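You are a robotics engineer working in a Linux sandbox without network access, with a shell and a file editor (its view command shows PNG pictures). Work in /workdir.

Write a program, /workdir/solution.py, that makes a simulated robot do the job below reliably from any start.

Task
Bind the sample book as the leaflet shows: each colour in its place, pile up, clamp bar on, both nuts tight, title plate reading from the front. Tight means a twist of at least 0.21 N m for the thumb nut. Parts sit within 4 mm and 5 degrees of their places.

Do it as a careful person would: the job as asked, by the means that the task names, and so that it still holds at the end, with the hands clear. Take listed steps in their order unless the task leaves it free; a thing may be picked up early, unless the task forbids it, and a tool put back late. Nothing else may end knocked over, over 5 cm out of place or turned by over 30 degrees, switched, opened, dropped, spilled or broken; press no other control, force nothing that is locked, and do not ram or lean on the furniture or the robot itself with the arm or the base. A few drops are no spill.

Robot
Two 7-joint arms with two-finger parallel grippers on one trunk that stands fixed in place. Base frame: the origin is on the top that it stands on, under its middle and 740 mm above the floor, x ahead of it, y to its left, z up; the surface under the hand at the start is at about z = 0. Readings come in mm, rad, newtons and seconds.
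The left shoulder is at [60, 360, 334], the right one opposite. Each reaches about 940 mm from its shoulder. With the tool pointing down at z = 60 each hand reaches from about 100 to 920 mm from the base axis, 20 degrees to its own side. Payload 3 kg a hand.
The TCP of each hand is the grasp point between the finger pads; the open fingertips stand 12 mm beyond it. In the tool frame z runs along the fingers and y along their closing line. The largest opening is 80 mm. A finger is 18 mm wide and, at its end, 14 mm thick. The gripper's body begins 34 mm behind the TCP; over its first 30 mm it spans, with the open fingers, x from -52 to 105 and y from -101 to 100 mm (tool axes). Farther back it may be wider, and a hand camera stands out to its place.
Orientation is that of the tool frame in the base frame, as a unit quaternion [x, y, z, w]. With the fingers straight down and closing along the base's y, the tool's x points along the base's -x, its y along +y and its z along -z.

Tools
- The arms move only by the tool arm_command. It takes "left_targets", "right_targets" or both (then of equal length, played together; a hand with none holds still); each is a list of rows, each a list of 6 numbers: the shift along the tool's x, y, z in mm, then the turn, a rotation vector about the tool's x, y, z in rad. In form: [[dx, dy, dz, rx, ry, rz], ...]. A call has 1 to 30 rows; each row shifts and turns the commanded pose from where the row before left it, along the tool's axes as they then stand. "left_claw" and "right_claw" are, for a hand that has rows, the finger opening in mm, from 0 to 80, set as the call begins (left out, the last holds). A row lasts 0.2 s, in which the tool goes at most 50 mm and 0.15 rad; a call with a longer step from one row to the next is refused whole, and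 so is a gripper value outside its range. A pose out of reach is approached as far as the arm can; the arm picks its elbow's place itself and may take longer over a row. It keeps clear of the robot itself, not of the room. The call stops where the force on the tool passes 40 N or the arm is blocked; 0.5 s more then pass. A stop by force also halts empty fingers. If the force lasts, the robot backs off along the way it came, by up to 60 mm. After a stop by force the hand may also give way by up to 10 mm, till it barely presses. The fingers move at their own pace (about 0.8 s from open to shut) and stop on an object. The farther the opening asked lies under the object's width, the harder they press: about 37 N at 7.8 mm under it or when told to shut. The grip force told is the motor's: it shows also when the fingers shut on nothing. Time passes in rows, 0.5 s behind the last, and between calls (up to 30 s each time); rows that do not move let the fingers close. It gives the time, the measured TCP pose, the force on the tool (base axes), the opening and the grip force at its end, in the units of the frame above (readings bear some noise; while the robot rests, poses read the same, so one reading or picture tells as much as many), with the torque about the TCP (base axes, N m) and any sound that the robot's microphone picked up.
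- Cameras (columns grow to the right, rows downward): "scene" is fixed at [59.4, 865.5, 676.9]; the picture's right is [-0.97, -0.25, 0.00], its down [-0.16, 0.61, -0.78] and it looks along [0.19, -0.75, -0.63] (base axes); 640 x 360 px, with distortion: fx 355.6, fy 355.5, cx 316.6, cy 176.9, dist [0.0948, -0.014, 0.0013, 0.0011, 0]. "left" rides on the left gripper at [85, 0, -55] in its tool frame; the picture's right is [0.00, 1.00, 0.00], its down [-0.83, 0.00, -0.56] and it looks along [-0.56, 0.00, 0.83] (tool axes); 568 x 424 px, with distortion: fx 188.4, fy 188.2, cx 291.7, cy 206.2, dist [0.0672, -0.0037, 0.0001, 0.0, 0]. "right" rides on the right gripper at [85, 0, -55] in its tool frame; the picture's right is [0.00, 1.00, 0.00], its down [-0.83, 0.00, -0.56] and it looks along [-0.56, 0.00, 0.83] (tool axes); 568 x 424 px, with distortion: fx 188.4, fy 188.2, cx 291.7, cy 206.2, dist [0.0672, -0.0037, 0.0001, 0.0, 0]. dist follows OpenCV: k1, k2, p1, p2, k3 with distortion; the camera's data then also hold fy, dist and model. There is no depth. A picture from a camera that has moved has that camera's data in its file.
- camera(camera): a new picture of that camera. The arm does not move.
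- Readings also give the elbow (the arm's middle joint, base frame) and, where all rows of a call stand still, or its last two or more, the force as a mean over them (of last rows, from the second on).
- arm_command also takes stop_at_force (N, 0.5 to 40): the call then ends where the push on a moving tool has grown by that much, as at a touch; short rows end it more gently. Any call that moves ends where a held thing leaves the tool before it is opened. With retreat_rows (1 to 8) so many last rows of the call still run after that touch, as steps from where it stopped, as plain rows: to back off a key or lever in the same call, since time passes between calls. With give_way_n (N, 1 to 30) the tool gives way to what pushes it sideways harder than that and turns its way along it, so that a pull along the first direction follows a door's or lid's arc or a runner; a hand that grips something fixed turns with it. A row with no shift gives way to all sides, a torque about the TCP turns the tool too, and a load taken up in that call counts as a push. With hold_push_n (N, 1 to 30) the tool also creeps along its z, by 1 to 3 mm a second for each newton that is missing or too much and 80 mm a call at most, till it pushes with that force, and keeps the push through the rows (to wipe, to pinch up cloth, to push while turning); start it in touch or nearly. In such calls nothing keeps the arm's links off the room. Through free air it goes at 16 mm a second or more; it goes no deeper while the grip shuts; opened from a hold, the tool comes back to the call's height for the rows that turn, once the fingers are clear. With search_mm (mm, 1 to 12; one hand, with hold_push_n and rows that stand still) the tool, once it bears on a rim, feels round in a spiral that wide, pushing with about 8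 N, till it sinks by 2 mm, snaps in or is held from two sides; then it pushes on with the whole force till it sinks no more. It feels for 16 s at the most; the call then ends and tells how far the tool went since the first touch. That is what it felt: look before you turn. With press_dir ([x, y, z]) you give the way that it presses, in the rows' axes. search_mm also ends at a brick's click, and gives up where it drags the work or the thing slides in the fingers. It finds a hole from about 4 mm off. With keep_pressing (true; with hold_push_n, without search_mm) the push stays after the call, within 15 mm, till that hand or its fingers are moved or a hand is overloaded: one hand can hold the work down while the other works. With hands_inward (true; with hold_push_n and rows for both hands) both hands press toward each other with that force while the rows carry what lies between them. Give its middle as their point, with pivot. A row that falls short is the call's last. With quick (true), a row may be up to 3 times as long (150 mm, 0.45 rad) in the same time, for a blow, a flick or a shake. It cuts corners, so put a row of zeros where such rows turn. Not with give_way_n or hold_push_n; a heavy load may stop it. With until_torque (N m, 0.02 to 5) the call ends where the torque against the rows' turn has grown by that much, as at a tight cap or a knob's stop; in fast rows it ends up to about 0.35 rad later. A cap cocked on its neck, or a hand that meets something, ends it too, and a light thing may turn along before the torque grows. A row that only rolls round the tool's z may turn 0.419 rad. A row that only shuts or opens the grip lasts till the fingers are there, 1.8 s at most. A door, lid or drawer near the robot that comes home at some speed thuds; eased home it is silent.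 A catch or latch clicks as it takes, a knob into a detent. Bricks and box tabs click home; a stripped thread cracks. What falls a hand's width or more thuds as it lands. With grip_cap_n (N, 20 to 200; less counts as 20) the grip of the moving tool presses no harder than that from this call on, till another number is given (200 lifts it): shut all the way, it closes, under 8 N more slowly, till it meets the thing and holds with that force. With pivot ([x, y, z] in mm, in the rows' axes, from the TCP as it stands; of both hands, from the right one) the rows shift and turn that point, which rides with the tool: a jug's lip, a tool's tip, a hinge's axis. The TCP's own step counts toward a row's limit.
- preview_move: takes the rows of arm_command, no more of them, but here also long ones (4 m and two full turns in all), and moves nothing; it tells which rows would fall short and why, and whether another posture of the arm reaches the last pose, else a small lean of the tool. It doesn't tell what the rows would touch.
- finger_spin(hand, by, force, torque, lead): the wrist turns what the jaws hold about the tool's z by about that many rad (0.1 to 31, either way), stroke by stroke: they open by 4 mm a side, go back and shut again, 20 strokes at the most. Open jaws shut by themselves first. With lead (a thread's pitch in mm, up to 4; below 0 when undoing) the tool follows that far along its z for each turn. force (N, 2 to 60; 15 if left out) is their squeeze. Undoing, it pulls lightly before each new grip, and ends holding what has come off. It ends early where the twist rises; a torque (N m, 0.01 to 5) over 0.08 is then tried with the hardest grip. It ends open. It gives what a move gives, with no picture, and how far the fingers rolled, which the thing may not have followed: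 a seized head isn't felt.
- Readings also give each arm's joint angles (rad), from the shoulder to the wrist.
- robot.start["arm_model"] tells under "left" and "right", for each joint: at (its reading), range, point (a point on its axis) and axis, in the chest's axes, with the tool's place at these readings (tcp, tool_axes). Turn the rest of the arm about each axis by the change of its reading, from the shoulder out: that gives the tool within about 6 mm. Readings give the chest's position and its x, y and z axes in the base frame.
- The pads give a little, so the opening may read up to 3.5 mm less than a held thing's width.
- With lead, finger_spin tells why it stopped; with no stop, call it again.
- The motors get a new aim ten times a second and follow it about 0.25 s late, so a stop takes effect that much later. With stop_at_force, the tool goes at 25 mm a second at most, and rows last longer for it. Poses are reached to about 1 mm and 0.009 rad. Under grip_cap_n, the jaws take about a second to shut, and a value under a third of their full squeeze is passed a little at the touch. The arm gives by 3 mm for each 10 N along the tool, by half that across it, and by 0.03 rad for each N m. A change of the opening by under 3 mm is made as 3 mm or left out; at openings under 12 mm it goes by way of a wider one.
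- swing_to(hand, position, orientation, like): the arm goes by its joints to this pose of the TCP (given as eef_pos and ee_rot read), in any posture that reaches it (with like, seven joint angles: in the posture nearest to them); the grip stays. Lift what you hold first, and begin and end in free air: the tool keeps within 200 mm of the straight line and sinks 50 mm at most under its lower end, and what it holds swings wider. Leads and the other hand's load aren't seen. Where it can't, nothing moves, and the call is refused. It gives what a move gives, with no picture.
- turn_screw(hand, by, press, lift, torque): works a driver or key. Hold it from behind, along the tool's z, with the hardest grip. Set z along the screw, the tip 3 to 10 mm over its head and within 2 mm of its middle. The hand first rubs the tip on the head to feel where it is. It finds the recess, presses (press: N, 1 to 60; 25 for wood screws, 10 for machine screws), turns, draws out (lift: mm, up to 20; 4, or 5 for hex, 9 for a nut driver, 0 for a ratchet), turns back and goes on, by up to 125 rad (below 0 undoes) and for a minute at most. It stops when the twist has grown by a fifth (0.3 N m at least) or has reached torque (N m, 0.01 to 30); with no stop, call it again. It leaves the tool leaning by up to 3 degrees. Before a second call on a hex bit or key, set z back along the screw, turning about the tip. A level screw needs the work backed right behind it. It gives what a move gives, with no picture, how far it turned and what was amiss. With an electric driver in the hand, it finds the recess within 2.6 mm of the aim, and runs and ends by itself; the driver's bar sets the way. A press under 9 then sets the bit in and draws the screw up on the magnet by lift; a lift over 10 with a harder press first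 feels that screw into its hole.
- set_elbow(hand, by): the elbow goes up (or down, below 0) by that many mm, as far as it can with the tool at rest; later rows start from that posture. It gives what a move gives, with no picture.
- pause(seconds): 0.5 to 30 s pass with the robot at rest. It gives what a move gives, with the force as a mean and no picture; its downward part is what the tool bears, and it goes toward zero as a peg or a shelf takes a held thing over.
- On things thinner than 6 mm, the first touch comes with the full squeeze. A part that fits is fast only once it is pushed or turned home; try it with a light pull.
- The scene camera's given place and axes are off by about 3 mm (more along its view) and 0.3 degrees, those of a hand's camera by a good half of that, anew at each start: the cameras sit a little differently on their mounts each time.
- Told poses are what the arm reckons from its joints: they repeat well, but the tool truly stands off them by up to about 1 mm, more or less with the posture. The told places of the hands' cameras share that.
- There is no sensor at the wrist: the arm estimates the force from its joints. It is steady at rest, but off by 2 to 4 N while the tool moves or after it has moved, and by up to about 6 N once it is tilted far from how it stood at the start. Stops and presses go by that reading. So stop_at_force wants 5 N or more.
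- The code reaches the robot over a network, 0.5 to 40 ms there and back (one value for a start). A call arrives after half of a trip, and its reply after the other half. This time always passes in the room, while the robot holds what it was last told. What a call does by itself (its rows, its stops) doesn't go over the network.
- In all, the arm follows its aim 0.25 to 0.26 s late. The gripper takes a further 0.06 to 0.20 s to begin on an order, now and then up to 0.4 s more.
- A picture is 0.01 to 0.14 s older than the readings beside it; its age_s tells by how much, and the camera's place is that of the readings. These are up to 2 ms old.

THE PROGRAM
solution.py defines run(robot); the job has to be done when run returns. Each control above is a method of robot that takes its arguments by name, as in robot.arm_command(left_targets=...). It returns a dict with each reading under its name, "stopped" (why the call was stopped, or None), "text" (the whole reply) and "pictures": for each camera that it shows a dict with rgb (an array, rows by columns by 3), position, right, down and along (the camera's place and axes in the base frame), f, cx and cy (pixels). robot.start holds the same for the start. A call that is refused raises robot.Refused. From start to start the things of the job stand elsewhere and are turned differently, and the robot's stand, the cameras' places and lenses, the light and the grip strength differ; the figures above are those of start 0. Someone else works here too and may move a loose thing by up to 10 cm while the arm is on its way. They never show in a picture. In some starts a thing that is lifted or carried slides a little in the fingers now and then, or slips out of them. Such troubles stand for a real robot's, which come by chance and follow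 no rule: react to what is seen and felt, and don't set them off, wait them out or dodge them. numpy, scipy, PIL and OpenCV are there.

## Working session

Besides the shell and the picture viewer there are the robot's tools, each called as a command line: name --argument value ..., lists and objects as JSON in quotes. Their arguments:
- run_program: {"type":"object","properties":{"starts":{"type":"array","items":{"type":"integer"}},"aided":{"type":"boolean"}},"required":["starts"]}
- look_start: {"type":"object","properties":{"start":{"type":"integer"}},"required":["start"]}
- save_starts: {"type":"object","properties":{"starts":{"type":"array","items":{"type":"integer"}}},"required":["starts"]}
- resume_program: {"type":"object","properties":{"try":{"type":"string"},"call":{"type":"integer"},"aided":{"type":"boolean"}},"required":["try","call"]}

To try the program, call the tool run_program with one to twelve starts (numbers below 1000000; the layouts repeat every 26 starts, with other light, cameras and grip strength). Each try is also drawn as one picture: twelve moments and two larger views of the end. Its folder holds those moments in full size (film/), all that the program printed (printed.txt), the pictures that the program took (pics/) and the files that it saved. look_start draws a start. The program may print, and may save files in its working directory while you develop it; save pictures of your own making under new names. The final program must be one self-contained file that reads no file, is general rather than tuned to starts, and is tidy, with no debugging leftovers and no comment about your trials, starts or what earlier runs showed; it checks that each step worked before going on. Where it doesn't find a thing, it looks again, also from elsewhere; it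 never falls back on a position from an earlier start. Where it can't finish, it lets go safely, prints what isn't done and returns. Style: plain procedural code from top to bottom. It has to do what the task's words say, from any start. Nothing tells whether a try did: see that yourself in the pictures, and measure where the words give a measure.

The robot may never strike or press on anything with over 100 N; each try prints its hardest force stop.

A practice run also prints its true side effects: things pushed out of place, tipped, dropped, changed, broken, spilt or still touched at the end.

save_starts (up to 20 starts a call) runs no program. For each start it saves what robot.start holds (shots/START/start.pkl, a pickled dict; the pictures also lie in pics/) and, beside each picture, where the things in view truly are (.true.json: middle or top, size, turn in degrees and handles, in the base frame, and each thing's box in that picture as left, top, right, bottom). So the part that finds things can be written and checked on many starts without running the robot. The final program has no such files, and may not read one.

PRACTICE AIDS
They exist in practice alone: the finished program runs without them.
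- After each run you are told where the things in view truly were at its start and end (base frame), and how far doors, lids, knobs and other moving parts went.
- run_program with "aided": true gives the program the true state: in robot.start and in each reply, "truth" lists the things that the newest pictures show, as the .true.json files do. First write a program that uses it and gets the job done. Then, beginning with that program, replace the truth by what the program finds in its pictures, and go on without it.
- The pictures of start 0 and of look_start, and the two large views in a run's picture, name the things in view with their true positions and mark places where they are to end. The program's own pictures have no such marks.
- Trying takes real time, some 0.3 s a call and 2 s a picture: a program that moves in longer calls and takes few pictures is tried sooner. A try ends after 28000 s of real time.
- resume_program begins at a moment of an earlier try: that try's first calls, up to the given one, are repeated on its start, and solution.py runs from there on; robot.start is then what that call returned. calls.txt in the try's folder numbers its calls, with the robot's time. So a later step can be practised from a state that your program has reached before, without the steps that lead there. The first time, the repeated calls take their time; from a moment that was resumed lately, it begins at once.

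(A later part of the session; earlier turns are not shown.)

run_program --starts '[81,82,83,84,85,86,87,88,89,90,91,92]' --aided true

```text
start 81: the program ran to its end; ended at 1135 s after 725 calls; force stops 0; side effects: none; picture: runs/030_start81/film.png
truly, at the start (base frame, mm): grey swatch middle [432.0, -171.0, 5.0], turned -82.0 degrees; brown swatch middle [417.0, 129.0, 5.0], turned -90.0 degrees; red swatch middle [427.0, 224.0, 5.0], turned -70.0 degrees; blue swatch middle [429.0, -356.0, 5.0], turned 4.0 degrees; beige swatch middle [202.0, -447.0, 5.0], turned -116.0 degrees; orange swatch middle [420.0, 414.0, 5.0], turned 31.0 degrees; green swatch middle [129.0, -65.0, 5.0], turned -113.0 degrees; purple swatch middle [152.0, 192.0, 5.0], turned -115.0 degrees; black swatch middle [272.0, 143.0, 5.0], turned -53.0 degrees; yellow swatch middle [250.0, -211.0, 5.0], turned 93.0 degrees; clamp bar middle [270.0, 419.0, 5.0], turned -140.0 degrees; title plate middle [372.0, -464.0, 7.0], turned 176.0 degrees; thumb nut middle [243.0, 307.0, 8.0], turned 144.0 degrees; thumb nut middle [286.0, -304.0, 8.0], turned 116.0 degrees; leaflet middle [629.0, -15.0, 133.0], turned -90.0 degrees; sample board middle [340.0, -15.0, 39.0], turned -90.0 degrees
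truly, at the end (base frame, mm): grey swatch middle [358.0, 28.0, 16.0], turned -91.0 degrees; brown swatch middle [357.0, -59.0, 16.0], turned -90.0 degrees; red swatch middle [369.0, 27.0, 24.0], turned -91.0 degrees; blue swatch middle [369.0, -59.0, 24.0], turned -90.0 degrees; beige swatch middle [380.0, 28.0, 33.0], turned -91.0 degrees; orange swatch middle [379.0, -58.0, 33.0], turned -90.0 degrees; green swatch middle [391.0, 27.0, 42.0], turned -91.0 degrees; purple swatch middle [390.0, -59.0, 42.0], turned -90.0 degrees; black swatch middle [402.0, 26.0, 51.0], turned -91.0 degrees; yellow swatch middle [401.0, -59.0, 51.0], turned -90.0 degrees; clamp bar middle [425.0, -16.0, 61.0], turned 90.0 degrees; title plate middle [251.0, -15.0, 18.0], turned -90.0 degrees; thumb nut middle [425.0, -73.0, 73.0], turned -34.0 degrees; thumb nut middle [426.0, 41.0, 73.0], turned 160.0 degrees; green packet middle [220.0, 798.0, 9.0], turned -93.0 degrees; pink tin middle [310.0, 798.0, 9.0], turned -90.0 degrees
The sample book is bound.

start 82: the program ran to its end; ended at 1143 s after 597 calls; force stops 0; side effects: none; picture: runs/030_start82/film.png
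truly, at the start (base frame, mm): grey swatch middle [370.0, -178.0, 5.0], turned -82.0 degrees; brown swatch middle [415.0, 146.0, 5.0], turned -87.0 degrees; red swatch middle [510.0, 256.0, 5.0], turned -91.0 degrees; blue swatch middle [426.0, -272.0, 5.0], turned -89.0 degrees; beige swatch middle [259.0, -493.0, 5.0], turned -79.0 degrees; orange swatch middle [481.0, 391.0, 5.0], turned -167.0 degrees; purple swatch middle [368.0, 391.0, 5.0], turned -164.0 degrees; black swatch middle [163.0, 164.0, 5.0], turned 28.0 degrees; yellow swatch middle [472.0, -417.0, 5.0], turned 20.0 degrees; clamp bar middle [428.0, 490.0, 5.0], turned -179.0 degrees; title plate middle [432.0, -535.0, 7.0], turned -121.0 degrees; thumb nut middle [233.0, 281.0, 8.0], turned 97.0 degrees; thumb nut middle [280.0, -270.0, 8.0], turned -21.0 degrees; leaflet middle [629.0, -15.0, 133.0], turned -90.0 degrees; sample board middle [340.0, -15.0, 39.0], turned -90.0 degrees
truly, at the end (base frame, mm): grey swatch middle [361.0, 28.0, 16.0], turned -90.0 degrees; brown swatch middle [360.0, -58.0, 16.0], turned -90.0 degrees; red swatch middle [371.0, 28.0, 25.0], turned -90.0 degrees; blue swatch middle [372.0, -58.0, 25.0], turned -90.0 degrees; beige swatch middle [382.0, 28.0, 34.0], turned -90.0 degrees; orange swatch middle [382.0, -58.0, 34.0], turned -90.0 degrees; green swatch middle [47.0, -184.0, 5.0], turned 69.0 degrees; purple swatch middle [393.0, -57.0, 43.0], turned -90.0 degrees; yellow swatch middle [472.0, -417.0, 5.0], turned 20.0 degrees; clamp bar middle [428.0, 490.0, 5.0], turned -179.0 degrees; title plate middle [432.0, -535.0, 7.0], turned -121.0 degrees; thumb nut middle [280.0, -270.0, 8.0], turned -21.0 degrees; pink tin middle [310.0, 798.0, 9.0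], turned -90.0 degrees; kit box inner wall middle [240.0, 902.0, 2.0], turned to -0.0 degrees (shut 90.0, open 0.0); kit box wall top middle [240.0, 930.0, 2.0], turned to -0.0 degrees (shut 90.0, open 0.0); kit box front wall middle [240.0, 959.0, 2.0], turned to -0.0 degrees (shut 90.0, open 0.0)
truly, parts that move: kit box front wall turns from 90 (shut) to 0 (open) degrees: -0 at the start, -0 to -0 on the way, -0 at the end; kit box left front ear turns from 90 (shut) to 0 (open) degrees: -0 at the start, -0 to -0 on the way, -0 at the end; kit box inner wall turns from 90 (shut) to 0 (open) degrees: -0 at the start, -0 to -0 on the way, -0 at the end; kit box wall top turns from 90 (shut) to 0 (open) degrees: -0 at the start, -0 to -0 on the way, -0 at the end
Not done: green swatch is not in; yellow swatch is not in; black swatch is not in; clamp bar is not in; first nut is not in; second nut is not in; title plate is not in.

start 83: the program ran to its end; ended at 1202 s after 832 calls; force stops 0; side effects: none; picture: runs/030_start83/film.png
truly, at the start (base frame, mm): grey swatch middle [381.0, -119.0, 5.0], turned -81.0 degrees; brown swatch middle [403.0, 205.0, 5.0], turned -95.0 degrees; red swatch middle [459.0, 302.0, 5.0], turned -86.0 degrees; blue swatch middle [339.0, -225.0, 5.0], turned -75.0 degrees; beige swatch middle [592.0, -255.0, 5.0], turned -107.0 degrees; orange swatch middle [376.0, 419.0, 5.0], turned -127.0 degrees; green swatch middle [214.0, -121.0, 5.0], turned -93.0 degrees; purple swatch middle [257.0, 375.0, 5.0], turned -166.0 degrees; black swatch middle [133.0, 184.0, 5.0], turned -158.0 degrees; yellow swatch middle [134.0, 14.0, 5.0], turned -46.0 degrees; clamp bar middle [380.0, 560.0, 5.0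], turned -10.0 degrees; title plate middle [262.0, -374.0, 7.0], turned 179.0 degrees; thumb nut middle [337.0, 281.0, 8.0], turned 83.0 degrees; thumb nut middle [213.0, -283.0, 8.0], turned -163.0 degrees; leaflet middle [626.0, 33.0, 133.0], turned -90.0 degrees; sample board middle [340.0, 35.0, 39.0], turned -90.0 degrees
truly, at the end (base frame, mm): grey swatch middle [360.0, 88.0, 16.0], turned -88.0 degrees; brown swatch middle [363.0, 2.0, 16.0], turned -88.0 degrees; red swatch middle [369.0, 88.0, 24.0], turned -88.0 degrees; blue swatch middle [373.0, 3.0, 24.0], turned -88.0 degrees; beige swatch middle [381.0, 89.0, 33.0], turned -88.0 degrees; orange swatch middle [384.0, 4.0, 33.0], turned -88.0 degrees; green swatch middle [391.0, 89.0, 42.0], turned -88.0 degrees; purple swatch middle [396.0, 4.0, 42.0], turned -88.0 degrees; black swatch middle [402.0, 90.0, 51.0], turned -88.0 degrees; yellow swatch middle [406.0, 4.0, 51.0], turned -88.0 degrees; clamp bar middle [429.0, 48.0, 61.0], turned -88.0 degrees; title plate middle [255.0, 41.0, 18.0], turned -88.0 degrees; thumb nut middle [431.0, -9.0, 73.0], turned 53.0 degrees; thumb nut middle [427.0, 104.0, 73.0], turned -113.0 degrees; green packet middle [220.0, 848.0, 9.0], turned -93.0 degrees; pink tin middle [310.0, 848.0, 9.0], turned -90.0 degrees
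The sample book is bound.

start 84: the program ran to its end; ended at 1401 s after 1056 calls; force stops 0; side effects: none; picture: runs/030_start84/film.png
truly, at the start (base frame, mm): grey swatch middle [431.0, -79.0, 5.0], turned -86.0 degrees; brown swatch middle [398.0, 240.0, 5.0], turned -92.0 degrees; red swatch middle [450.0, 366.0, 5.0], turned -109.0 degrees; blue swatch middle [387.0, -176.0, 5.0], turned -105.0 degrees; beige swatch middle [610.0, -245.0, 5.0], turned -71.0 degrees; orange swatch middle [624.0, 476.0, 5.0], turned -105.0 degrees; green swatch middle [86.0, -183.0, 5.0], turned -86.0 degrees; purple swatch middle [135.0, 234.0, 5.0], turned -176.0 degrees; black swatch middle [130.0, 33.0, 5.0], turned 5.0 degrees; yellow swatch middle [237.0, -91.0, 5.0], turned -15.0 degrees; clamp bar middle [342.0, 514.0, 5.0], turned -1.0 degrees; title plate middle [352.0, -404.0, 7.0], turned -78.0 degrees; thumb nut middle [337.0, 415.0, 8.0], turned 148.0 degrees; thumb nut middle [361.0, -279.0, 8.0], turned 18.0 degrees; leaflet middle [629.0, 85.0, 133.0], turned -90.0 degrees; sample board middle [340.0, 85.0, 39.0], turned -90.0 degrees
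truly, at the end (base frame, mm): grey swatch middle [358.0, 126.0, 16.0], turned -90.0 degrees; brown swatch middle [357.0, 41.0, 16.0], turned -90.0 degrees; red swatch middle [369.0, 126.0, 24.0], turned -90.0 degrees; blue swatch middle [368.0, 41.0, 24.0], turned -90.0 degrees; beige swatch middle [379.0, 127.0, 33.0], turned -90.0 degrees; orange swatch middle [380.0, 40.0, 33.0], turned -90.0 degrees; green swatch middle [390.0, 126.0, 42.0], turned -90.0 degrees; purple swatch middle [391.0, 42.0, 42.0], turned -90.0 degrees; black swatch middle [401.0, 126.0, 51.0], turned -90.0 degrees; yellow swatch middle [401.0, 40.0, 51.0], turned -90.0 degrees; clamp bar middle [425.0, 83.0, 61.0], turned -90.0 degrees; title plate middle [251.0, 85.0, 18.0], turned -91.0 degrees; thumb nut middle [425.0, 26.0, 73.0], turned 99.0 degrees; thumb nut middle [426.0, 140.0, 73.0], turned -44.0 degrees; green packet middle [220.0, 898.0, 9.0], turned -93.0 degrees; pink tin middle [310.0, 898.0, 9.0], turned -90.0 degrees
The sample book is bound.

start 85: the program ran to its end; ended at 1723 s after 1285 calls; force stops 0; side effects: none; picture: runs/030_start85/film.png
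truly, at the start (base frame, mm): grey swatch middle [385.0, -210.0, 5.0], turned -106.0 degrees; brown swatch middle [416.0, 141.0, 5.0], turned -79.0 degrees; red swatch middle [471.0, 278.0, 5.0], turned -115.0 degrees; blue swatch middle [392.0, -322.0, 5.0], turned -83.0 degrees; beige swatch middle [626.0, -410.0, 5.0], turned -87.0 degrees; orange swatch middle [371.0, 502.0, 5.0], turned 104.0 degrees; green swatch middle [186.0, -223.0, 5.0], turned 123.0 degrees; purple swatch middle [92.0, 160.0, 5.0], turned 25.0 degrees; black swatch middle [135.0, 14.0, 5.0], turned 18.0 degrees; yellow swatch middle [171.0, -99.0, 5.0], turned -179.0 degrees; clamp bar middle [335.0, 427.0, 5.0], turned 0.0 degrees; title plate middle [404.0, -530.0, 7.0], turned -2.0 degrees; thumb nut middle [353.0, 342.0, 8.0], turned 85.0 degrees; thumb nut middle [307.0, -440.0, 8.0], turned -108.0 degrees; leaflet middle [629.0, -15.0, 133.0], turned -90.0 degrees
truly, at the end (base frame, mm): grey swatch middle [358.0, 28.0, 16.0], turned -89.0 degrees; brown swatch middle [360.0, -59.0, 16.0], turned -89.0 degrees; red swatch middle [369.0, 27.0, 24.0], turned -89.0 degrees; blue swatch middle [371.0, -59.0, 24.0], turned -89.0 degrees; beige swatch middle [380.0, 28.0, 33.0], turned -89.0 degrees; orange swatch middle [382.0, -59.0, 33.0], turned -89.0 degrees; green swatch middle [390.0, 27.0, 42.0], turned -89.0 degrees; purple swatch middle [393.0, -58.0, 42.0], turned -89.0 degrees; black swatch middle [401.0, 28.0, 51.0], turned -89.0 degrees; yellow swatch middle [404.0, -58.0, 51.0], turned -89.0 degrees; clamp bar middle [426.0, -15.0, 61.0], turned -89.0 degrees; title plate middle [402.0, -493.0, 7.0], turned 1.0 degrees; thumb nut middle [426.0, 43.0, 73.0], turned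 -8.0 degrees; thumb nut middle [428.0, -71.0, 73.0], turned -119.0 degrees; green packet middle [220.0, 798.0, 9.0], turned -93.0 degrees; pink tin middle [310.0, 798.0, 9.0], turned -90.0 degrees
Not done: title plate is not in.

start 86: the program ran to its end; ended at 1334 s after 894 calls; force stops 0; side effects: none; picture: runs/030_start86/film.png
truly, at the start (base frame, mm): grey swatch middle [414.0, 23.0, 5.0], turned -87.0 degrees; brown swatch middle [350.0, 342.0, 5.0], turned -96.0 degrees; red swatch middle [441.0, 428.0, 5.0], turned -89.0 degrees; blue swatch middle [342.0, -65.0, 5.0], turned 93.0 degrees; beige swatch middle [475.0, -218.0, 5.0], turned -7.0 degrees; orange swatch middle [536.0, 580.0, 5.0], turned 1.0 degrees; green swatch middle [165.0, -132.0, 5.0], turned 6.0 degrees; purple swatch middle [242.0, 496.0, 5.0], turned 12.0 degrees; black swatch middle [79.0, 231.0, 5.0], turned -153.0 degrees; yellow swatch middle [142.0, 62.0, 5.0], turned 76.0 degrees; clamp bar middle [333.0, 555.0, 5.0], turned -93.0 degrees; title plate middle [374.0, -324.0, 7.0], turned 7.0 degrees; thumb nut middle [278.0, -247.0, 8.0], turned 164.0 degrees; leaflet middle [629.0, 185.0, 133.0], turned -90.0 degrees; sample board middle [340.0, 185.0, 39.0], turned -90.0 degrees
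truly, at the end (base frame, mm): grey swatch middle [362.0, 229.0, 16.0], turned -91.0 degrees; brown swatch middle [359.0, 143.0, 16.0], turned -91.0 degrees; red swatch middle [373.0, 228.0, 24.0], turned -91.0 degrees; blue swatch middle [370.0, 142.0, 24.0], turned -91.0 degrees; beige swatch middle [384.0, 228.0, 33.0], turned -91.0 degrees; orange swatch middle [382.0, 142.0, 33.0], turned -91.0 degrees; green swatch middle [395.0, 228.0, 42.0], turned -91.0 degrees; purple swatch middle [393.0, 142.0, 42.0], turned -91.0 degrees; black swatch middle [406.0, 228.0, 51.0], turned -91.0 degrees; yellow swatch middle [404.0, 142.0, 51.0], turned -91.0 degrees; clamp bar middle [428.0, 184.0, 61.0], turned 89.0 degrees; title plate middle [256.0, 188.0, 18.0], turned -91.0 degrees; thumb nut middle [428.0, 127.0, 73.0], turned 19.0 degrees; thumb nut middle [430.0, 241.0, 73.0], turned -146.0 degrees
truly, parts that move: kit box inner wall turns from 90 (shut) to 0 (open) degrees: -0 at the start, -0 to -0 on the way, -0 at the end
The sample book is bound.

start 87: the program ran to its end; ended at 1274 s after 861 calls; force stops 0; side effects: none; picture: runs/030_start87/film.png
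truly, at the start (base frame, mm): grey swatch middle [430.0, -87.0, 5.0], turned -87.0 degrees; brown swatch middle [403.0, 248.0, 5.0], turned -100.0 degrees; red swatch middle [438.0, 342.0, 5.0], turned -85.0 degrees; blue swatch middle [424.0, -170.0, 5.0], turned -92.0 degrees; beige swatch middle [563.0, -321.0, 5.0], turned 5.0 degrees; orange swatch middle [469.0, 461.0, 5.0], turned -62.0 degrees; purple swatch middle [198.0, 341.0, 5.0], turned -23.0 degrees; black swatch middle [293.0, 477.0, 5.0], turned 117.0 degrees; yellow swatch middle [287.0, -125.0, 5.0], turned -177.0 degrees; title plate middle [304.0, -346.0, 7.0], turned -68.0 degrees; thumb nut middle [276.0, 305.0, 8.0], turned -172.0 degrees; thumb nut middle [385.0, -235.0, 8.0], turned 0.0 degrees; leaflet middle [629.0, 85.0, 133.0], turned -90.0 degrees; sample board middle [340.0, 85.0, 39.0], turned -90.0 degrees
truly, at the end (base frame, mm): grey swatch middle [360.0, 129.0, 16.0], turned -90.0 degrees; brown swatch middle [360.0, 43.0, 16.0], turned -90.0 degrees; red swatch middle [370.0, 128.0, 24.0], turned -90.0 degrees; blue swatch middle [371.0, 42.0, 24.0], turned -90.0 degrees; beige swatch middle [382.0, 129.0, 33.0], turned -90.0 degrees; orange swatch middle [382.0, 43.0, 33.0], turned -90.0 degrees; green swatch middle [392.0, 129.0, 42.0], turned -89.0 degrees; purple swatch middle [393.0, 42.0, 42.0], turned -90.0 degrees; black swatch middle [404.0, 129.0, 51.0], turned -89.0 degrees; yellow swatch middle [404.0, 43.0, 51.0], turned -90.0 degrees; clamp bar middle [427.0, 86.0, 61.0], turned 91.0 degrees; title plate middle [254.0, 84.0, 18.0], turned -90.0 degrees; thumb nut middle [428.0, 143.0, 73.0], turned 84.0 degrees; thumb nut middle [429.0, 29.0, 73.0], turned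 -45.0 degrees; green packet middle [220.0, 898.0, 9.0], turned -93.0 degrees; pink tin middle [310.0, 898.0, 9.0], turned -90.0 degrees
truly, parts that move: kit box inner wall turns from 90 (shut) to 0 (open) degrees: -0 at the start, -0 to -0 on the way, -0 at the end
The sample book is bound.

start 88: the program ran to its end; ended at 1108 s after 760 calls; force stops 0; side effects: none; picture: runs/030_start88/film.png
truly, at the start (base frame, mm): grey swatch middle [375.0, -190.0, 5.0], turned -88.0 degrees; brown swatch middle [426.0, 131.0, 5.0], turned -86.0 degrees; red swatch middle [422.0, 296.0, 5.0], turned -81.0 degrees; blue swatch middle [403.0, -354.0, 5.0], turned -136.0 degrees; beige swatch middle [542.0, -425.0, 5.0], turned 22.0 degrees; orange swatch middle [563.0, 413.0, 5.0], turned 65.0 degrees; green swatch middle [276.0, -497.0, 5.0], turned -64.0 degrees; purple swatch middle [265.0, 237.0, 5.0], turned -87.0 degrees; black swatch middle [197.0, 142.0, 5.0], turned 74.0 degrees; yellow swatch middle [132.0, -51.0, 5.0], turned 53.0 degrees; clamp bar middle [227.0, 486.0, 5.0], turned -151.0 degrees; title plate middle [246.0, -383.0, 7.0], turned 5.0 degrees; thumb nut middle [302.0, 311.0, 8.0], turned -5.0 degrees; thumb nut middle [148.0, -207.0, 8.0], turned 112.0 degrees; leaflet middle [625.0, -29.0, 133.0], turned -90.0 degrees; sample board middle [340.0, -15.0, 39.0], turned -90.0 degrees
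truly, at the end (base frame, mm): grey swatch middle [359.0, 30.0, 16.0], turned -90.0 degrees; brown swatch middle [359.0, -55.0, 16.0], turned -90.0 degrees; red swatch middle [368.0, 30.0, 24.0], turned -90.0 degrees; blue swatch middle [369.0, -56.0, 24.0], turned -90.0 degrees; beige swatch middle [380.0, 30.0, 33.0], turned -90.0 degrees; orange swatch middle [380.0, -55.0, 33.0], turned -89.0 degrees; green swatch middle [391.0, 30.0, 42.0], turned -90.0 degrees; purple swatch middle [391.0, -56.0, 42.0], turned -89.0 degrees; black swatch middle [401.0, 29.0, 51.0], turned -89.0 degrees; yellow swatch middle [402.0, -56.0, 51.0], turned -89.0 degrees; clamp bar middle [425.0, -12.0, 61.0], turned 90.0 degrees; title plate middle [252.0, -13.0, 18.0], turned -90.0 degrees; thumb nut middle [426.0, -70.0, 73.0], turned -102.0 degrees; thumb nut middle [426.0, 44.0, 73.0], turned 163.0 degrees; green packet middle [220.0, 798.0, 9.0], turned -93.0 degrees; pink tin middle [310.0, 798.0, 9.0], turned -90.0 degrees
truly, parts that move: kit box inner wall turns from 90 (shut) to 0 (open) degrees: -0 at the start, -0 to -0 on the way, -0 at the end
The sample book is bound.

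start 89: the program ran to its end; ended at 1142 s after 736 calls; force stops 0; side effects: none; picture: runs/030_start89/film.png
truly, at the start (base frame, mm): grey swatch middle [371.0, -118.0, 5.0], turned -93.0 degrees; brown swatch middle [353.0, 194.0, 5.0], turned -97.0 degrees; red swatch middle [382.0, 299.0, 5.0], turned -76.0 degrees; blue swatch middle [334.0, -228.0, 5.0], turned -96.0 degrees; beige swatch middle [519.0, -315.0, 5.0], turned -42.0 degrees; orange swatch middle [483.0, 466.0, 5.0], turned -101.0 degrees; green swatch middle [194.0, -265.0, 5.0], turned 156.0 degrees; purple swatch middle [109.0, 175.0, 5.0], turned -138.0 degrees; black swatch middle [106.0, 39.0, 5.0], turned -69.0 degrees; yellow swatch middle [125.0, -116.0, 5.0], turned -79.0 degrees; clamp bar middle [342.0, 516.0, 5.0], turned -85.0 degrees; title plate middle [218.0, -439.0, 7.0], turned -124.0 degrees; thumb nut middle [349.0, 382.0, 8.0], turned 103.0 degrees; thumb nut middle [342.0, -304.0, 8.0], turned 139.0 degrees; leaflet middle [575.0, 40.0, 133.0], turned -90.0 degrees; sample board middle [290.0, 35.0, 39.0], turned -90.0 degrees
truly, at the end (base frame, mm): grey swatch middle [308.0, 81.0, 16.0], turned -91.0 degrees; brown swatch middle [307.0, -5.0, 16.0], turned -90.0 degrees; red swatch middle [319.0, 81.0, 24.0], turned -91.0 degrees; blue swatch middle [318.0, -6.0, 24.0], turned -90.0 degrees; beige swatch middle [330.0, 80.0, 33.0], turned -91.0 degrees; orange swatch middle [329.0, -5.0, 33.0], turned -90.0 degrees; green swatch middle [341.0, 81.0, 42.0], turned -91.0 degrees; purple swatch middle [340.0, -6.0, 42.0], turned -90.0 degrees; black swatch middle [351.0, 80.0, 51.0], turned -90.0 degrees; yellow swatch middle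 [351.0, -5.0, 51.0], turned -90.0 degrees; clamp bar middle [375.0, 37.0, 61.0], turned 89.0 degrees; title plate middle [202.0, 39.0, 18.0], turned -90.0 degrees; thumb nut middle [375.0, -20.0, 73.0], turned 72.0 degrees; thumb nut middle [376.0, 94.0, 73.0], turned 169.0 degrees; kit box inner wall middle [190.0, 952.0, 2.0], turned to -0.0 degrees (shut 90.0, open 0.0)
truly, parts that move: kit box inner wall turns from 90 (shut) to 0 (open) degrees: -0 at the start, -0 to -0 on the way, -0 at the end
The sample book is bound.

start 90: the program ran to its end; ended at 1287 s after 825 calls; force stops 0; side effects: none; picture: runs/030_start90/film.png
truly, at the start (base frame, mm): grey swatch middle [360.0, -215.0, 5.0], turned -96.0 degrees; brown swatch middle [402.0, 92.0, 5.0], turned -100.0 degrees; red swatch middle [438.0, 190.0, 5.0], turned -90.0 degrees; blue swatch middle [358.0, -311.0, 5.0], turned -82.0 degrees; beige swatch middle [357.0, -602.0, 5.0], turned 99.0 degrees; orange swatch middle [451.0, 297.0, 5.0], turned 86.0 degrees; green swatch middle [208.0, -304.0, 5.0], turned 49.0 degrees; black swatch middle [244.0, 118.0, 5.0], turned -176.0 degrees; yellow swatch middle [224.0, -494.0, 5.0], turned 44.0 degrees; clamp bar middle [361.0, 448.0, 5.0], turned -32.0 degrees; title plate middle [414.0, -486.0, 7.0], turned 176.0 degrees; thumb nut middle [352.0, 313.0, 8.0], turned 106.0 degrees; thumb nut middle [363.0, -384.0, 8.0], turned -73.0 degrees; leaflet middle [629.0, -65.0, 133.0], turned -90.0 degrees; sample board middle [340.0, -65.0, 39.0], turned -90.0 degrees
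truly, at the end (base frame, mm): grey swatch middle [358.0, -20.0, 16.0], turned -92.0 degrees; brown swatch middle [358.0, -108.0, 16.0], turned -92.0 degrees; red swatch middle [369.0, -24.0, 24.0], turned -90.0 degrees; blue swatch middle [369.0, -108.0, 24.0], turned -91.0 degrees; beige swatch middle [380.0, -23.0, 33.0], turned -91.0 degrees; orange swatch middle [379.0, -109.0, 33.0], turned -91.0 degrees; green swatch middle [391.0, -24.0, 42.0], turned -91.0 degrees; purple swatch middle [391.0, -109.0, 42.0], turned -91.0 degrees; black swatch middle [402.0, -24.0, 51.0], turned -90.0 degrees; yellow swatch middle [401.0, -109.0, 51.0], turned -91.0 degrees; clamp bar middle [426.0, -66.0, 61.0], turned -91.0 degrees; title plate middle [252.0, -65.0, 18.0], turned -91.0 degrees; thumb nut middle [425.0, -124.0, 73.0], turned 18.0 degrees; thumb nut middle [427.0, -10.0, 73.0], turned -97.0 degrees
The sample book is bound.

start 91: the program ran to its end; ended at 1183 s after 780 calls; force stops 0; side effects: none; picture: runs/030_start91/film.png
truly, at the start (base frame, mm): grey swatch middle [432.0, -283.0, 5.0], turned -85.0 degrees; brown swatch middle [395.0, 62.0, 5.0], turned -88.0 degrees; red swatch middle [394.0, 153.0, 5.0], turned -90.0 degrees; blue swatch middle [551.0, -378.0, 5.0], turned 88.0 degrees; beige swatch middle [510.0, -545.0, 5.0], turned -62.0 degrees; orange swatch middle [498.0, 264.0, 5.0], turned 74.0 degrees; green swatch middle [251.0, -314.0, 5.0], turned -48.0 degrees; purple swatch middle [86.0, 161.0, 5.0], turned -116.0 degrees; black swatch middle [222.0, 61.0, 5.0], turned 69.0 degrees; yellow swatch middle [306.0, -506.0, 5.0], turned 12.0 degrees; clamp bar middle [315.0, 335.0, 5.0], turned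 49.0 degrees; title plate middle [393.0, -446.0, 7.0], turned -99.0 degrees; thumb nut middle [292.0, 146.0, 8.0], turned 12.0 degrees; thumb nut middle [272.0, -429.0, 8.0], turned 163.0 degrees; leaflet middle [629.0, -115.0, 133.0], turned -90.0 degrees; sample board middle [340.0, -115.0, 39.0], turned -90.0 degrees
truly, at the end (base frame, mm): grey swatch middle [360.0, -72.0, 16.0], turned -90.0 degrees; brown swatch middle [359.0, -158.0, 16.0], turned -90.0 degrees; red swatch middle [370.0, -73.0, 24.0], turned -91.0 degrees; blue swatch middle [370.0, -159.0, 24.0], turned -90.0 degrees; beige swatch middle [382.0, -73.0, 33.0], turned -91.0 degrees; orange swatch middle [380.0, -159.0, 33.0], turned -91.0 degrees; green swatch middle [392.0, -73.0, 42.0], turned -90.0 degrees; purple swatch middle [391.0, -158.0, 42.0], turned -91.0 degrees; black swatch middle [403.0, -72.0, 51.0], turned -90.0 degrees; yellow swatch middle [402.0, -158.0, 51.0], turned -91.0 degrees; clamp bar middle [427.0, -115.0, 61.0], turned 90.0 degrees; title plate middle [253.0, -113.0, 18.0], turned -91.0 degrees; thumb nut middle [428.0, -59.0, 73.0], turned 26.0 degrees; thumb nut middle [426.0, -173.0, 73.0], turned 159.0 degrees; green packet middle [220.0, 698.0, 9.0], turned -93.0 degrees; pink tin middle [310.0, 698.0, 9.0], turned -90.0 degrees
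The sample book is bound.

start 92: the program ran to its end; ended at 1867 s after 1352 calls; force stops 0; side effects: none; picture: runs/030_start92/film.png
truly, at the start (base frame, mm): grey swatch middle [407.0, -276.0, 5.0], turned -95.0 degrees; brown swatch middle [429.0, 35.0, 5.0], turned -89.0 degrees; red swatch middle [442.0, 125.0, 5.0], turned -86.0 degrees; blue swatch middle [332.0, -370.0, 5.0], turned -85.0 degrees; beige swatch middle [483.0, -412.0, 5.0], turned 107.0 degrees; orange swatch middle [536.0, 229.0, 5.0], turned -72.0 degrees; green swatch middle [92.0, -149.0, 5.0], turned 48.0 degrees; purple swatch middle [325.0, 141.0, 5.0], turned -179.0 degrees; black swatch middle [213.0, 29.0, 5.0], turned -88.0 degrees; yellow swatch middle [188.0, -280.0, 5.0], turned -64.0 degrees; clamp bar middle [402.0, 357.0, 5.0], turned -105.0 degrees; title plate middle [435.0, -548.0, 7.0], turned 19.0 degrees; thumb nut middle [248.0, 165.0, 8.0], turned -87.0 degrees; thumb nut middle [212.0, -423.0, 8.0], turned 81.0 degrees; leaflet middle [629.0, -115.0, 133.0], turned -90.0 degrees; sample board middle [340.0, -115.0, 39.0], turned -90.0 degrees
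truly, at the end (base frame, mm): grey swatch middle [355.0, -73.0, 16.0], turned -90.0 degrees; brown swatch middle [355.0, -158.0, 16.0], turned -90.0 degrees; red swatch middle [366.0, -72.0, 24.0], turned -90.0 degrees; blue swatch middle [366.0, -158.0, 24.0], turned -90.0 degrees; beige swatch middle [377.0, -72.0, 33.0], turned -90.0 degrees; orange swatch middle [377.0, -157.0, 33.0], turned -90.0 degrees; green swatch middle [388.0, -72.0, 42.0], turned -90.0 degrees; purple swatch middle [388.0, -158.0, 42.0], turned -90.0 degrees; black swatch middle [400.0, -72.0, 51.0], turned -90.0 degrees; yellow swatch middle [399.0, -159.0, 51.0], turned -90.0 degrees; clamp bar middle [423.0, -116.0, 61.0], turned 90.0 degrees; title plate middle [447.0, -557.0, 7.0], turned 18.0 degrees; thumb nut middle [424.0, -172.0, 73.0], turned 171.0 degrees; thumb nut middle [424.0, -58.0, 73.0], turned 79.0 degrees; green packet middle [220.0, 698.0, 9.0], turned -93.0 degrees; pink tin middle [310.0, 698.0, 9.0], turned -90.0 degrees
truly, parts that move: kit box inner wall turns from 90 (shut) to 0 (open) degrees: -0 at the start, -0 to -0 on the way, -0 at the end
Not done: title plate is not in.
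```

```bash
cd /workdir; for s in 85 92; do echo "=== $s"; awk '/>fit_part title/{p=1} p' runs/030_start$s/log.txt | grep -v "preview:\|travel FAILED" | head -60 | cut -c1-190; done
```

```text
=== 85
>fit_part title plate #661
 >take title plate #661
  reach_for title plate False -> (right,[0.0 0.0 17.0 y-0.0 t-0.0],44,None)
  pic 664 right [403.7 -528.1 87.2 y-1.3 t-0.2]
  see title plate True [403.9 -528.3 0.0 y-1.4 t0.0] truth (404.00,-530.00,7.00) -2.00 0
 take -> (right,[0.2 -0.4 18.0 y-0.4 t-0.2])
 >put_in right title plate [0.2 -0.4 18.0 y-0.4 t-0.2] #670
  line_up right title plate [0.2 -0.4 18.0 y-0.4 t-0.2] -> None
  >lay_down right title plate [0.2 -0.4 18.0 y-0.4 t-0.2] #670
   pic 678 right [400.6 -491.6 88.0 y-1.7 t-0.2]
   see title plate True [400.9 -490.6 0.0 y-1.6 t0.0] truth (401.00,-492.00,7.00) -2.00 0
  lay_down -> None
 put_in -> None
 >take title plate #678
  reach_for title plate False -> (right,[0.0 0.0 17.0 y-0.0 t-0.0],44,None)
  pic 681 right [400.7 -490.7 87.0 y-1.7 t0.3]
  see title plate True [401.0 -490.7 0.0 y-1.6 t0.0] truth (401.00,-492.00,7.00) -2.00 0
 take -> (right,[-0.5 -0.2 16.6 y-0.1 t-0.0])
 >put_in right title plate [-0.5 -0.2 16.6 y-0.1 t-0.0] #690
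  line_up right title plate [-0.5 -0.2 16.6 y-0.1 t-0.0] -> None
  >lay_down right title plate [-0.5 -0.2 16.6 y-0.1 t-0.0] #690
   pic 698 right [400.4 -490.2 86.6 y-1.7 t-0.1]
   see title plate True [400.3 -490.2 0.0 y-1.6 t0.0] truth (400.00,-492.00,7.00) -2.00 0
  lay_down -> None
 put_in -> None
 >take title plate #698
  reach_for title plate False -> (right,[0.0 0.0 17.0 y-0.0 t-0.0],44,None)
  pic 701 right [400.4 -490.3 86.6 y-1.7 t0.0]
  see title plate True [400.2 -489.9 0.0 y-1.6 t0.0] truth (400.00,-492.00,7.00) -2.00 0
 take -> (right,[-0.1 0.3 16.8 y-0.1 t0.0])
 >put_in right title plate [-0.1 0.3 16.8 y-0.1 t0.0] #709
  line_up right title plate [-0.1 0.3 16.8 y-0.1 t0.0] -> None
  >lay_down right title plate [-0.1 0.3 16.8 y-0.1 t0.0] #709
   pic 717 right [400.4 -490.5 86.8 y-1.6 t0.0]
   see title plate True [400.2 -489.8 0.0 y-1.6 t0.0] truth (400.00,-491.00,7.00) -2.00 0
  lay_down -> None
 put_in -> None
 >take title plate #717
  reach_for title plate False -> (right,[0.0 0.0 17.0 y-0.0 t-0.0],44,None)
  pic 720 right [400.4 -490.5 86.8 y-1.6 t0.0]
  see title plate True [400.2 -489.8 0.0 y-1.6 t0.0] truth (400.00,-491.00,7.00) -2.00 0
 take -> (right,[-0.0 -0.3 16.8 y-0.0 t0.0])
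 >put_in right title plate [-0.0 -0.3 16.8 y-0.0 t0.0] #728
  line_up right title plate [-0.0 -0.3 16.8 y-0.0 t0.0] -> None
  >lay_down right title plate [-0.0 -0.3 16.8 y-0.0 t0.0] #728
   pic 736 right [400.1 -490.5 86.4 y-1.6 t0.1]
   see title plate True [400.1 -490.5 0.0 y-1.7 t0.0] truth (400.00,-492.00,7.00) -2.00 0
  lay_down -> None
 put_in -> None
 >take title plate #736
  reach_for title plate False -> (right,[0.0 0.0 17.0 y-0.0 t-0.0],44,None)
  pic 739 right [400.0 -490.8 87.4 y-1.6 t0.1]
  see title plate True [400.0 -490.6 0.0 y-1.6 t0.0] truth (400.00,-492.00,7.00) -2.00 0
 take -> (right,[-0.1 0.2 17.3 y0.0 t0.0])
 >put_in right title plate [-0.1 0.2 17.3 y0.0 t0.0] #745
  line_up right title plate [-0.1 0.2 17.3 y0.0 t0.0] -> None
  >lay_down right title plate [-0.1 0.2 17.3 y0.0 t0.0] #745
   pic 753 right [400.1 -491.0 86.6 y-1.6 t0.0]
   see title plate True [401.3 -489.5 0.0 y-1.6 t0.0] truth (401.00,-491.00,7.00) -2.00 0
  lay_down -> None
=== 92
>fit_part title plate #736
 >take title plate #736
  reach_for title plate False -> (right,[0.0 0.0 17.0 y-0.0 t-0.0],44,None)
  pic 739 right [432.3 -548.9 87.1 y18.5 t0.2]
  see title plate True [434.8 -548.0 0.0 y18.5 t0.0] truth (435.00,-548.00,7.00) 19.00 0
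 take -> (right,[-0.5 -0.2 17.1 y-0.1 t0.3])
 >put_in right title plate [-0.5 -0.2 17.1 y-0.1 t0.3] #748
  line_up right title plate [-0.5 -0.2 17.1 y-0.1 t0.3] -> None
  >lay_down right title plate [-0.5 -0.2 17.1 y-0.1 t0.3] #748
   pic 756 right [448.0 -557.3 87.0 y17.9 t0.2]
   see title plate True [448.0 -557.6 0.0 y18.3 t0.0] truth (448.00,-557.00,7.00) 18.00 0
  lay_down -> None
 put_in -> None
 >take title plate #756
  reach_for title plate False -> (right,[0.0 0.0 17.0 y-0.0 t-0.0],44,None)
  pic 759 right [447.6 -558.3 86.8 y18.5 t0.3]
  see title plate True [447.6 -557.7 0.0 y18.2 t0.0] truth (448.00,-557.00,7.00) 18.00 0
 take -> (right,[0.3 0.5 16.8 y-0.3 t0.1])
 >put_in right title plate [0.3 0.5 16.8 y-0.3 t0.1] #766
  line_up right title plate [0.3 0.5 16.8 y-0.3 t0.1] -> None
  >lay_down right title plate [0.3 0.5 16.8 y-0.3 t0.1] #766
   pic 774 right [447.3 -556.1 86.2 y17.9 t0.1]
   see title plate True [447.3 -556.7 0.0 y17.9 t0.0] truth (448.00,-556.00,7.00) 18.00 0
  lay_down -> None
 put_in -> None
 >take title plate #774
  reach_for title plate False -> (right,[0.0 0.0 17.0 y-0.0 t-0.0],44,None)
  pic 777 right [447.8 -557.0 87.5 y17.9 t0.1]
  see title plate True [447.5 -556.7 0.0 y18.0 t0.0] truth (448.00,-556.00,7.00) 18.00 0
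 take -> (right,[0.2 -0.2 17.7 y0.1 t-0.2])
 >put_in right title plate [0.2 -0.2 17.7 y0.1 t-0.2] #783
  line_up right title plate [0.2 -0.2 17.7 y0.1 t-0.2] -> None
  >lay_down right title plate [0.2 -0.2 17.7 y0.1 t-0.2] #783
   pic 791 right [447.2 -557.6 87.3 y18.1 t-0.1]
   see title plate True [446.9 -557.7 0.0 y18.0 t0.0] truth (447.00,-557.00,7.00) 18.00 0
  lay_down -> None
 put_in -> None
 >take title plate #791
  reach_for title plate False -> (right,[0.0 0.0 17.0 y-0.0 t-0.0],44,None)
  pic 794 right [447.3 -557.6 87.3 y18.1 t-0.1]
  see title plate True [446.9 -557.7 0.0 y18.0 t0.0] truth (447.00,-557.00,7.00) 18.00 0
 take -> (right,[0.3 0.2 16.2 y-0.0 t-0.3])
 >put_in right title plate [0.3 0.2 16.2 y-0.0 t-0.3] #801
  line_up right title plate [0.3 0.2 16.2 y-0.0 t-0.3] -> None
  >lay_down right title plate [0.3 0.2 16.2 y-0.0 t-0.3] #801
   pic 809 right [447.2 -557.8 86.1 y18.1 t-0.2]
   see title plate True [447.7 -557.9 0.0 y18.0 t0.0] truth (448.00,-558.00,7.00) 18.00 0
  lay_down -> None
 put_in -> None
 >take title plate #809
  reach_for title plate False -> (right,[0.0 0.0 17.0 y-0.0 t-0.0],44,None)
  pic 812 right [448.1 -557.9 87.0 y17.5 t-0.0]
  see title plate True [447.7 -557.8 0.0 y18.0 t0.0] truth (448.00,-558.00,7.00) 18.00 0
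 take -> (right,[-0.1 -0.1 16.6 y0.1 t0.0])
 >put_in right title plate [-0.1 -0.1 16.6 y0.1 t0.0] #818
  line_up right title plate [-0.1 -0.1 16.6 y0.1 t0.0] -> None
  >lay_down right title plate [-0.1 -0.1 16.6 y0.1 t0.0] #818
   pic 826 right [447.2 -557.6 86.4 y18.1 t0.1]
   see title plate True [447.6 -558.0 0.0 y18.0 t0.0] truth (448.00,-558.00,7.00) 18.00 0
  lay_down -> None
```

```bash
cd /workdir; awk '/>fit_part green/{p=1} p' runs/030_start82/log.txt | grep -v "preview:\|travel FAILED\|pic " | head -40 | cut -c1-190; awk '/>fit_part green/{p=1} p' runs/030_start82/log.txt | grep "preview:" | sed 's/row [0-9, ]*//g; s/short by.*//' | sort | uniq -c | sort -rn | head; grep -n "missing" runs/030_start82/log.txt
```

```text
>fit_part green swatch #265
 >take green swatch #265
  reach_for green swatch False -> (left,[-67.5 13.0 16.5 y90.0 t-12.0],0,[56.  0.  0.])
  see green swatch True [46.9 -184.2 0.0 y159.1 t0.0] truth (47.00,-184.00,5.00) 69.00 0
  see green swatch True [47.4 -183.6 0.0 y158.8 t0.0] truth (47.00,-184.00,5.00) 69.00 0
  reach_for green swatch False -> (left,[-67.5 13.0 16.5 y90.0 t-12.0],0,[56.  0.  0.])
  see green swatch True [47.1 -184.1 0.0 y159.2 t0.0] truth (47.00,-184.00,5.00) 69.00 0
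  see green swatch True [47.6 -183.7 0.0 y158.8 t0.0] truth (47.00,-184.00,5.00) 69.00 0
  reach_for green swatch False -> (left,[-67.5 13.0 16.5 y90.0 t-12.0],0,[56.  0.  0.])
  see green swatch True [47.0 -183.9 0.0 y159.0 t0.0] truth (47.00,-184.00,5.00) 69.00 0
  see green swatch True [47.3 -183.8 0.0 y158.8 t0.0] truth (47.00,-184.00,5.00) 69.00 0
  reach_for green swatch False -> (left,[-67.5 13.0 16.5 y90.0 t-12.0],0,[56.  0.  0.])
  see green swatch True [47.6 -184.0 0.0 y159.1 t0.0] truth (47.00,-184.00,5.00) 69.00 0
  see green swatch True [47.0 -183.9 0.0 y158.7 t0.0] truth (47.00,-184.00,5.00) 69.00 0
  reach_for green swatch False -> (left,[-67.5 13.0 16.5 y90.0 t-12.0],0,[56.  0.  0.])
  see green swatch True [47.2 -184.0 0.0 y159.2 t0.0] truth (47.00,-184.00,5.00) 69.00 0
  see green swatch True [47.3 -183.6 0.0 y158.8 t0.0] truth (47.00,-184.00,5.00) 69.00 0
  reach_for green swatch False -> (left,[-67.5 13.0 16.5 y90.0 t-12.0],0,[56.  0.  0.])
  see green swatch True [47.1 -184.1 0.0 y159.1 t0.0] truth (47.00,-184.00,5.00) 69.00 0
  see green swatch True [47.4 -183.9 0.0 y158.6 t0.0] truth (47.00,-184.00,5.00) 69.00 0
  reach_for green swatch False -> (left,[-67.5 13.0 16.5 y90.0 t-12.0],0,[56.  0.  0.])
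  see green swatch True [47.3 -184.1 0.0 y158.7 t0.0] truth (47.00,-184.00,5.00) 69.00 0
  see green swatch True [47.4 -183.6 0.0 y158.7 t0.0] truth (47.00,-184.00,5.00) 69.00 0
  reach_for green swatch False -> (left,[-67.5 13.0 16.5 y90.0 t-12.0],0,[56.  0.  0.])
  see green swatch True [47.1 -184.4 0.0 y159.2 t0.0] truth (47.00,-184.00,5.00) 69.00 0
  see green swatch True [47.1 -183.8 0.0 y158.8 t0.0] truth (47.00,-184.00,5.00) 69.00 0
  reach_for green swatch False -> (left,[-67.5 13.0 16.5 y90.0 t-12.0],0,[56.  0.  0.])
  see green swatch True [47.3 -184.0 0.0 y159.0 t0.0] truth (47.00,-184.00,5.00) 69.00 0
  see green swatch True [47.3 -184.0 0.0 y158.7 t0.0] truth (47.00,-184.00,5.00) 69.00 0
  reach_for green swatch False -> (left,[-67.5 13.0 16.5 y90.0 t-12.0],0,[56.  0.  0.])
  see green swatch True [47.2 -184.0 0.0 y158.9 t0.0] truth (47.00,-184.00,5.00) 69.00 0
  see green swatch True [47.4 -183.8 0.0 y158.8 t0.0] truth (47.00,-184.00,5.00) 69.00 0
  reach_for green swatch False -> (left,[-67.5 13.0 16.5 y90.0 t-12.0],0,[56.  0.  0.])
  see green swatch True [46.9 -184.5 0.0 y159.0 t0.0] truth (47.00,-184.00,5.00) 69.00 0
  see green swatch True [47.1 -183.7 0.0 y158.7 t0.0] truth (47.00,-184.00,5.00) 69.00 0
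  reach_for green swatch False -> (left,[-67.5 13.0 16.5 y90.0 t-12.0],0,[56.  0.  0.])
  see green swatch True [46.9 -184.2 0.0 y159.3 t0.0] truth (47.00,-184.00,5.00) 69.00 0
  see green swatch True [47.4 -183.6 0.0 y158.7 t0.0] truth (47.00,-184.00,5.00) 69.00 0
  reach_for green swatch False -> (left,[-67.5 13.0 16.5 y90.0 t-12.0],0,[56.  0.  0.])
  see green swatch True [47.2 -184.1 0.0 y159.3 t0.0] truth (47.00,-184.00,5.00) 69.00 0
19: loose 14 missing () [340.3 -14.7 0.0 y0.0 t0.1] [535.0 -14.4 0.0 y0.0 t0.0]
```

```bash
cd /workdir; awk '/>fit_part green/{p=1} p' runs/030_start82/log.txt | head -14 | cut -c1-250; grep -n "" runs/030_start82/calls.txt | sed -n 262,300p | cut -c1-260; for r in runs/0*_start*; do n=${r##*start}; if [ $((n%26)) = 4 ]; then echo $r; grep -m3 -A3 "reach_for green" $r/log.txt 2>/dev/null | head -5 | cut -c1-200; fi; done
```

```text
>fit_part green swatch #265
 >take green swatch #265
  travel FAILED left [6.3 -166.5 84.5 y-21.3 t-8.0]
  travel FAILED left [6.3 -166.5 84.5 y158.7 t8.0]
  travel FAILED left [-1.5 -163.4 83.5 y-21.3 t-15.0]
  travel FAILED left [-1.5 -163.4 83.5 y158.7 t15.0]
  travel FAILED left [-0.7 -163.7 81.4 y-21.3 t-22.0]
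  travel FAILED left [-1.7 -163.3 81.0 y158.7 t23.0]
  travel FAILED left [-9.1 -160.5 81.4 y-21.3 t-22.0]
  travel FAILED left [-10.1 -160.1 81.0 y158.7 t23.0]
  travel FAILED right [-9.8 -160.2 70.6 y158.7 t40.0]
  travel FAILED left [-8.9 -160.6 77.5 y158.7 t30.0]
  travel FAILED right [-17.3 -157.3 77.5 y158.7 t30.0]
  travel FAILED left [-9.8 -160.2 70.6 y158.7 t40.0]
262:262 401.7 s camera
263:263 402.0 s preview_move
264:264 404.8 s arm_command
265:265 404.8 s camera
266:266 405.7 s preview_move
267:267 411.2 s arm_command
268:268 425.4 s preview_move
269:269 431.9 s arm_command
270:270 433.6 s arm_command
271:271 433.7 s camera
272:272 438.7 s arm_command
273:273 439.4 s arm_command
274:274 440.1 s arm_command
275:275 440.9 s arm_command
276:276 441.6 s arm_command
277:277 442.3 s arm_command
278:278 443.0 s arm_command
279:279 443.8 s arm_command
280:280 444.5 s arm_command
281:281 445.2 s arm_command
282:282 445.9 s arm_command
283:283 446.8 s arm_command
284:284 448.3 s arm_command
285:285 449.9 s arm_command
286:286 449.9 s camera
287:287 452.0 s preview_move
288:288 458.5 s arm_command
289:289 459.4 s arm_command
290:290 475.9 s preview_move
291:291 482.5 s arm_command
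292:292 484.2 s arm_command
293:293 484.2 s camera
294:294 489.0 s arm_command
295:295 489.7 s arm_command
296:296 490.4 s arm_command
297:297 491.1 s arm_command
298:298 491.9 s arm_command
299:299 492.6 s arm_command
300:300 493.3 s arm_command
runs/007_start30
runs/029_start4
runs/030_start82
  reach_for green swatch False -> (left,[-67.5 13.0 16.5 y90.0 t-12.0],0,[56.  0.  0.])
  pic 271 left [286.8 -137.0 119.6 y-88.8 t-10.9]
  see green swatch True [46.9 -184.2 0.0 y159.1 t0.0] truth (47.00,-184.00,5.00) 69.00 0
  pic 286 left [284.2 -126.0 185.1 y-89.8 t-11.4]
--
```

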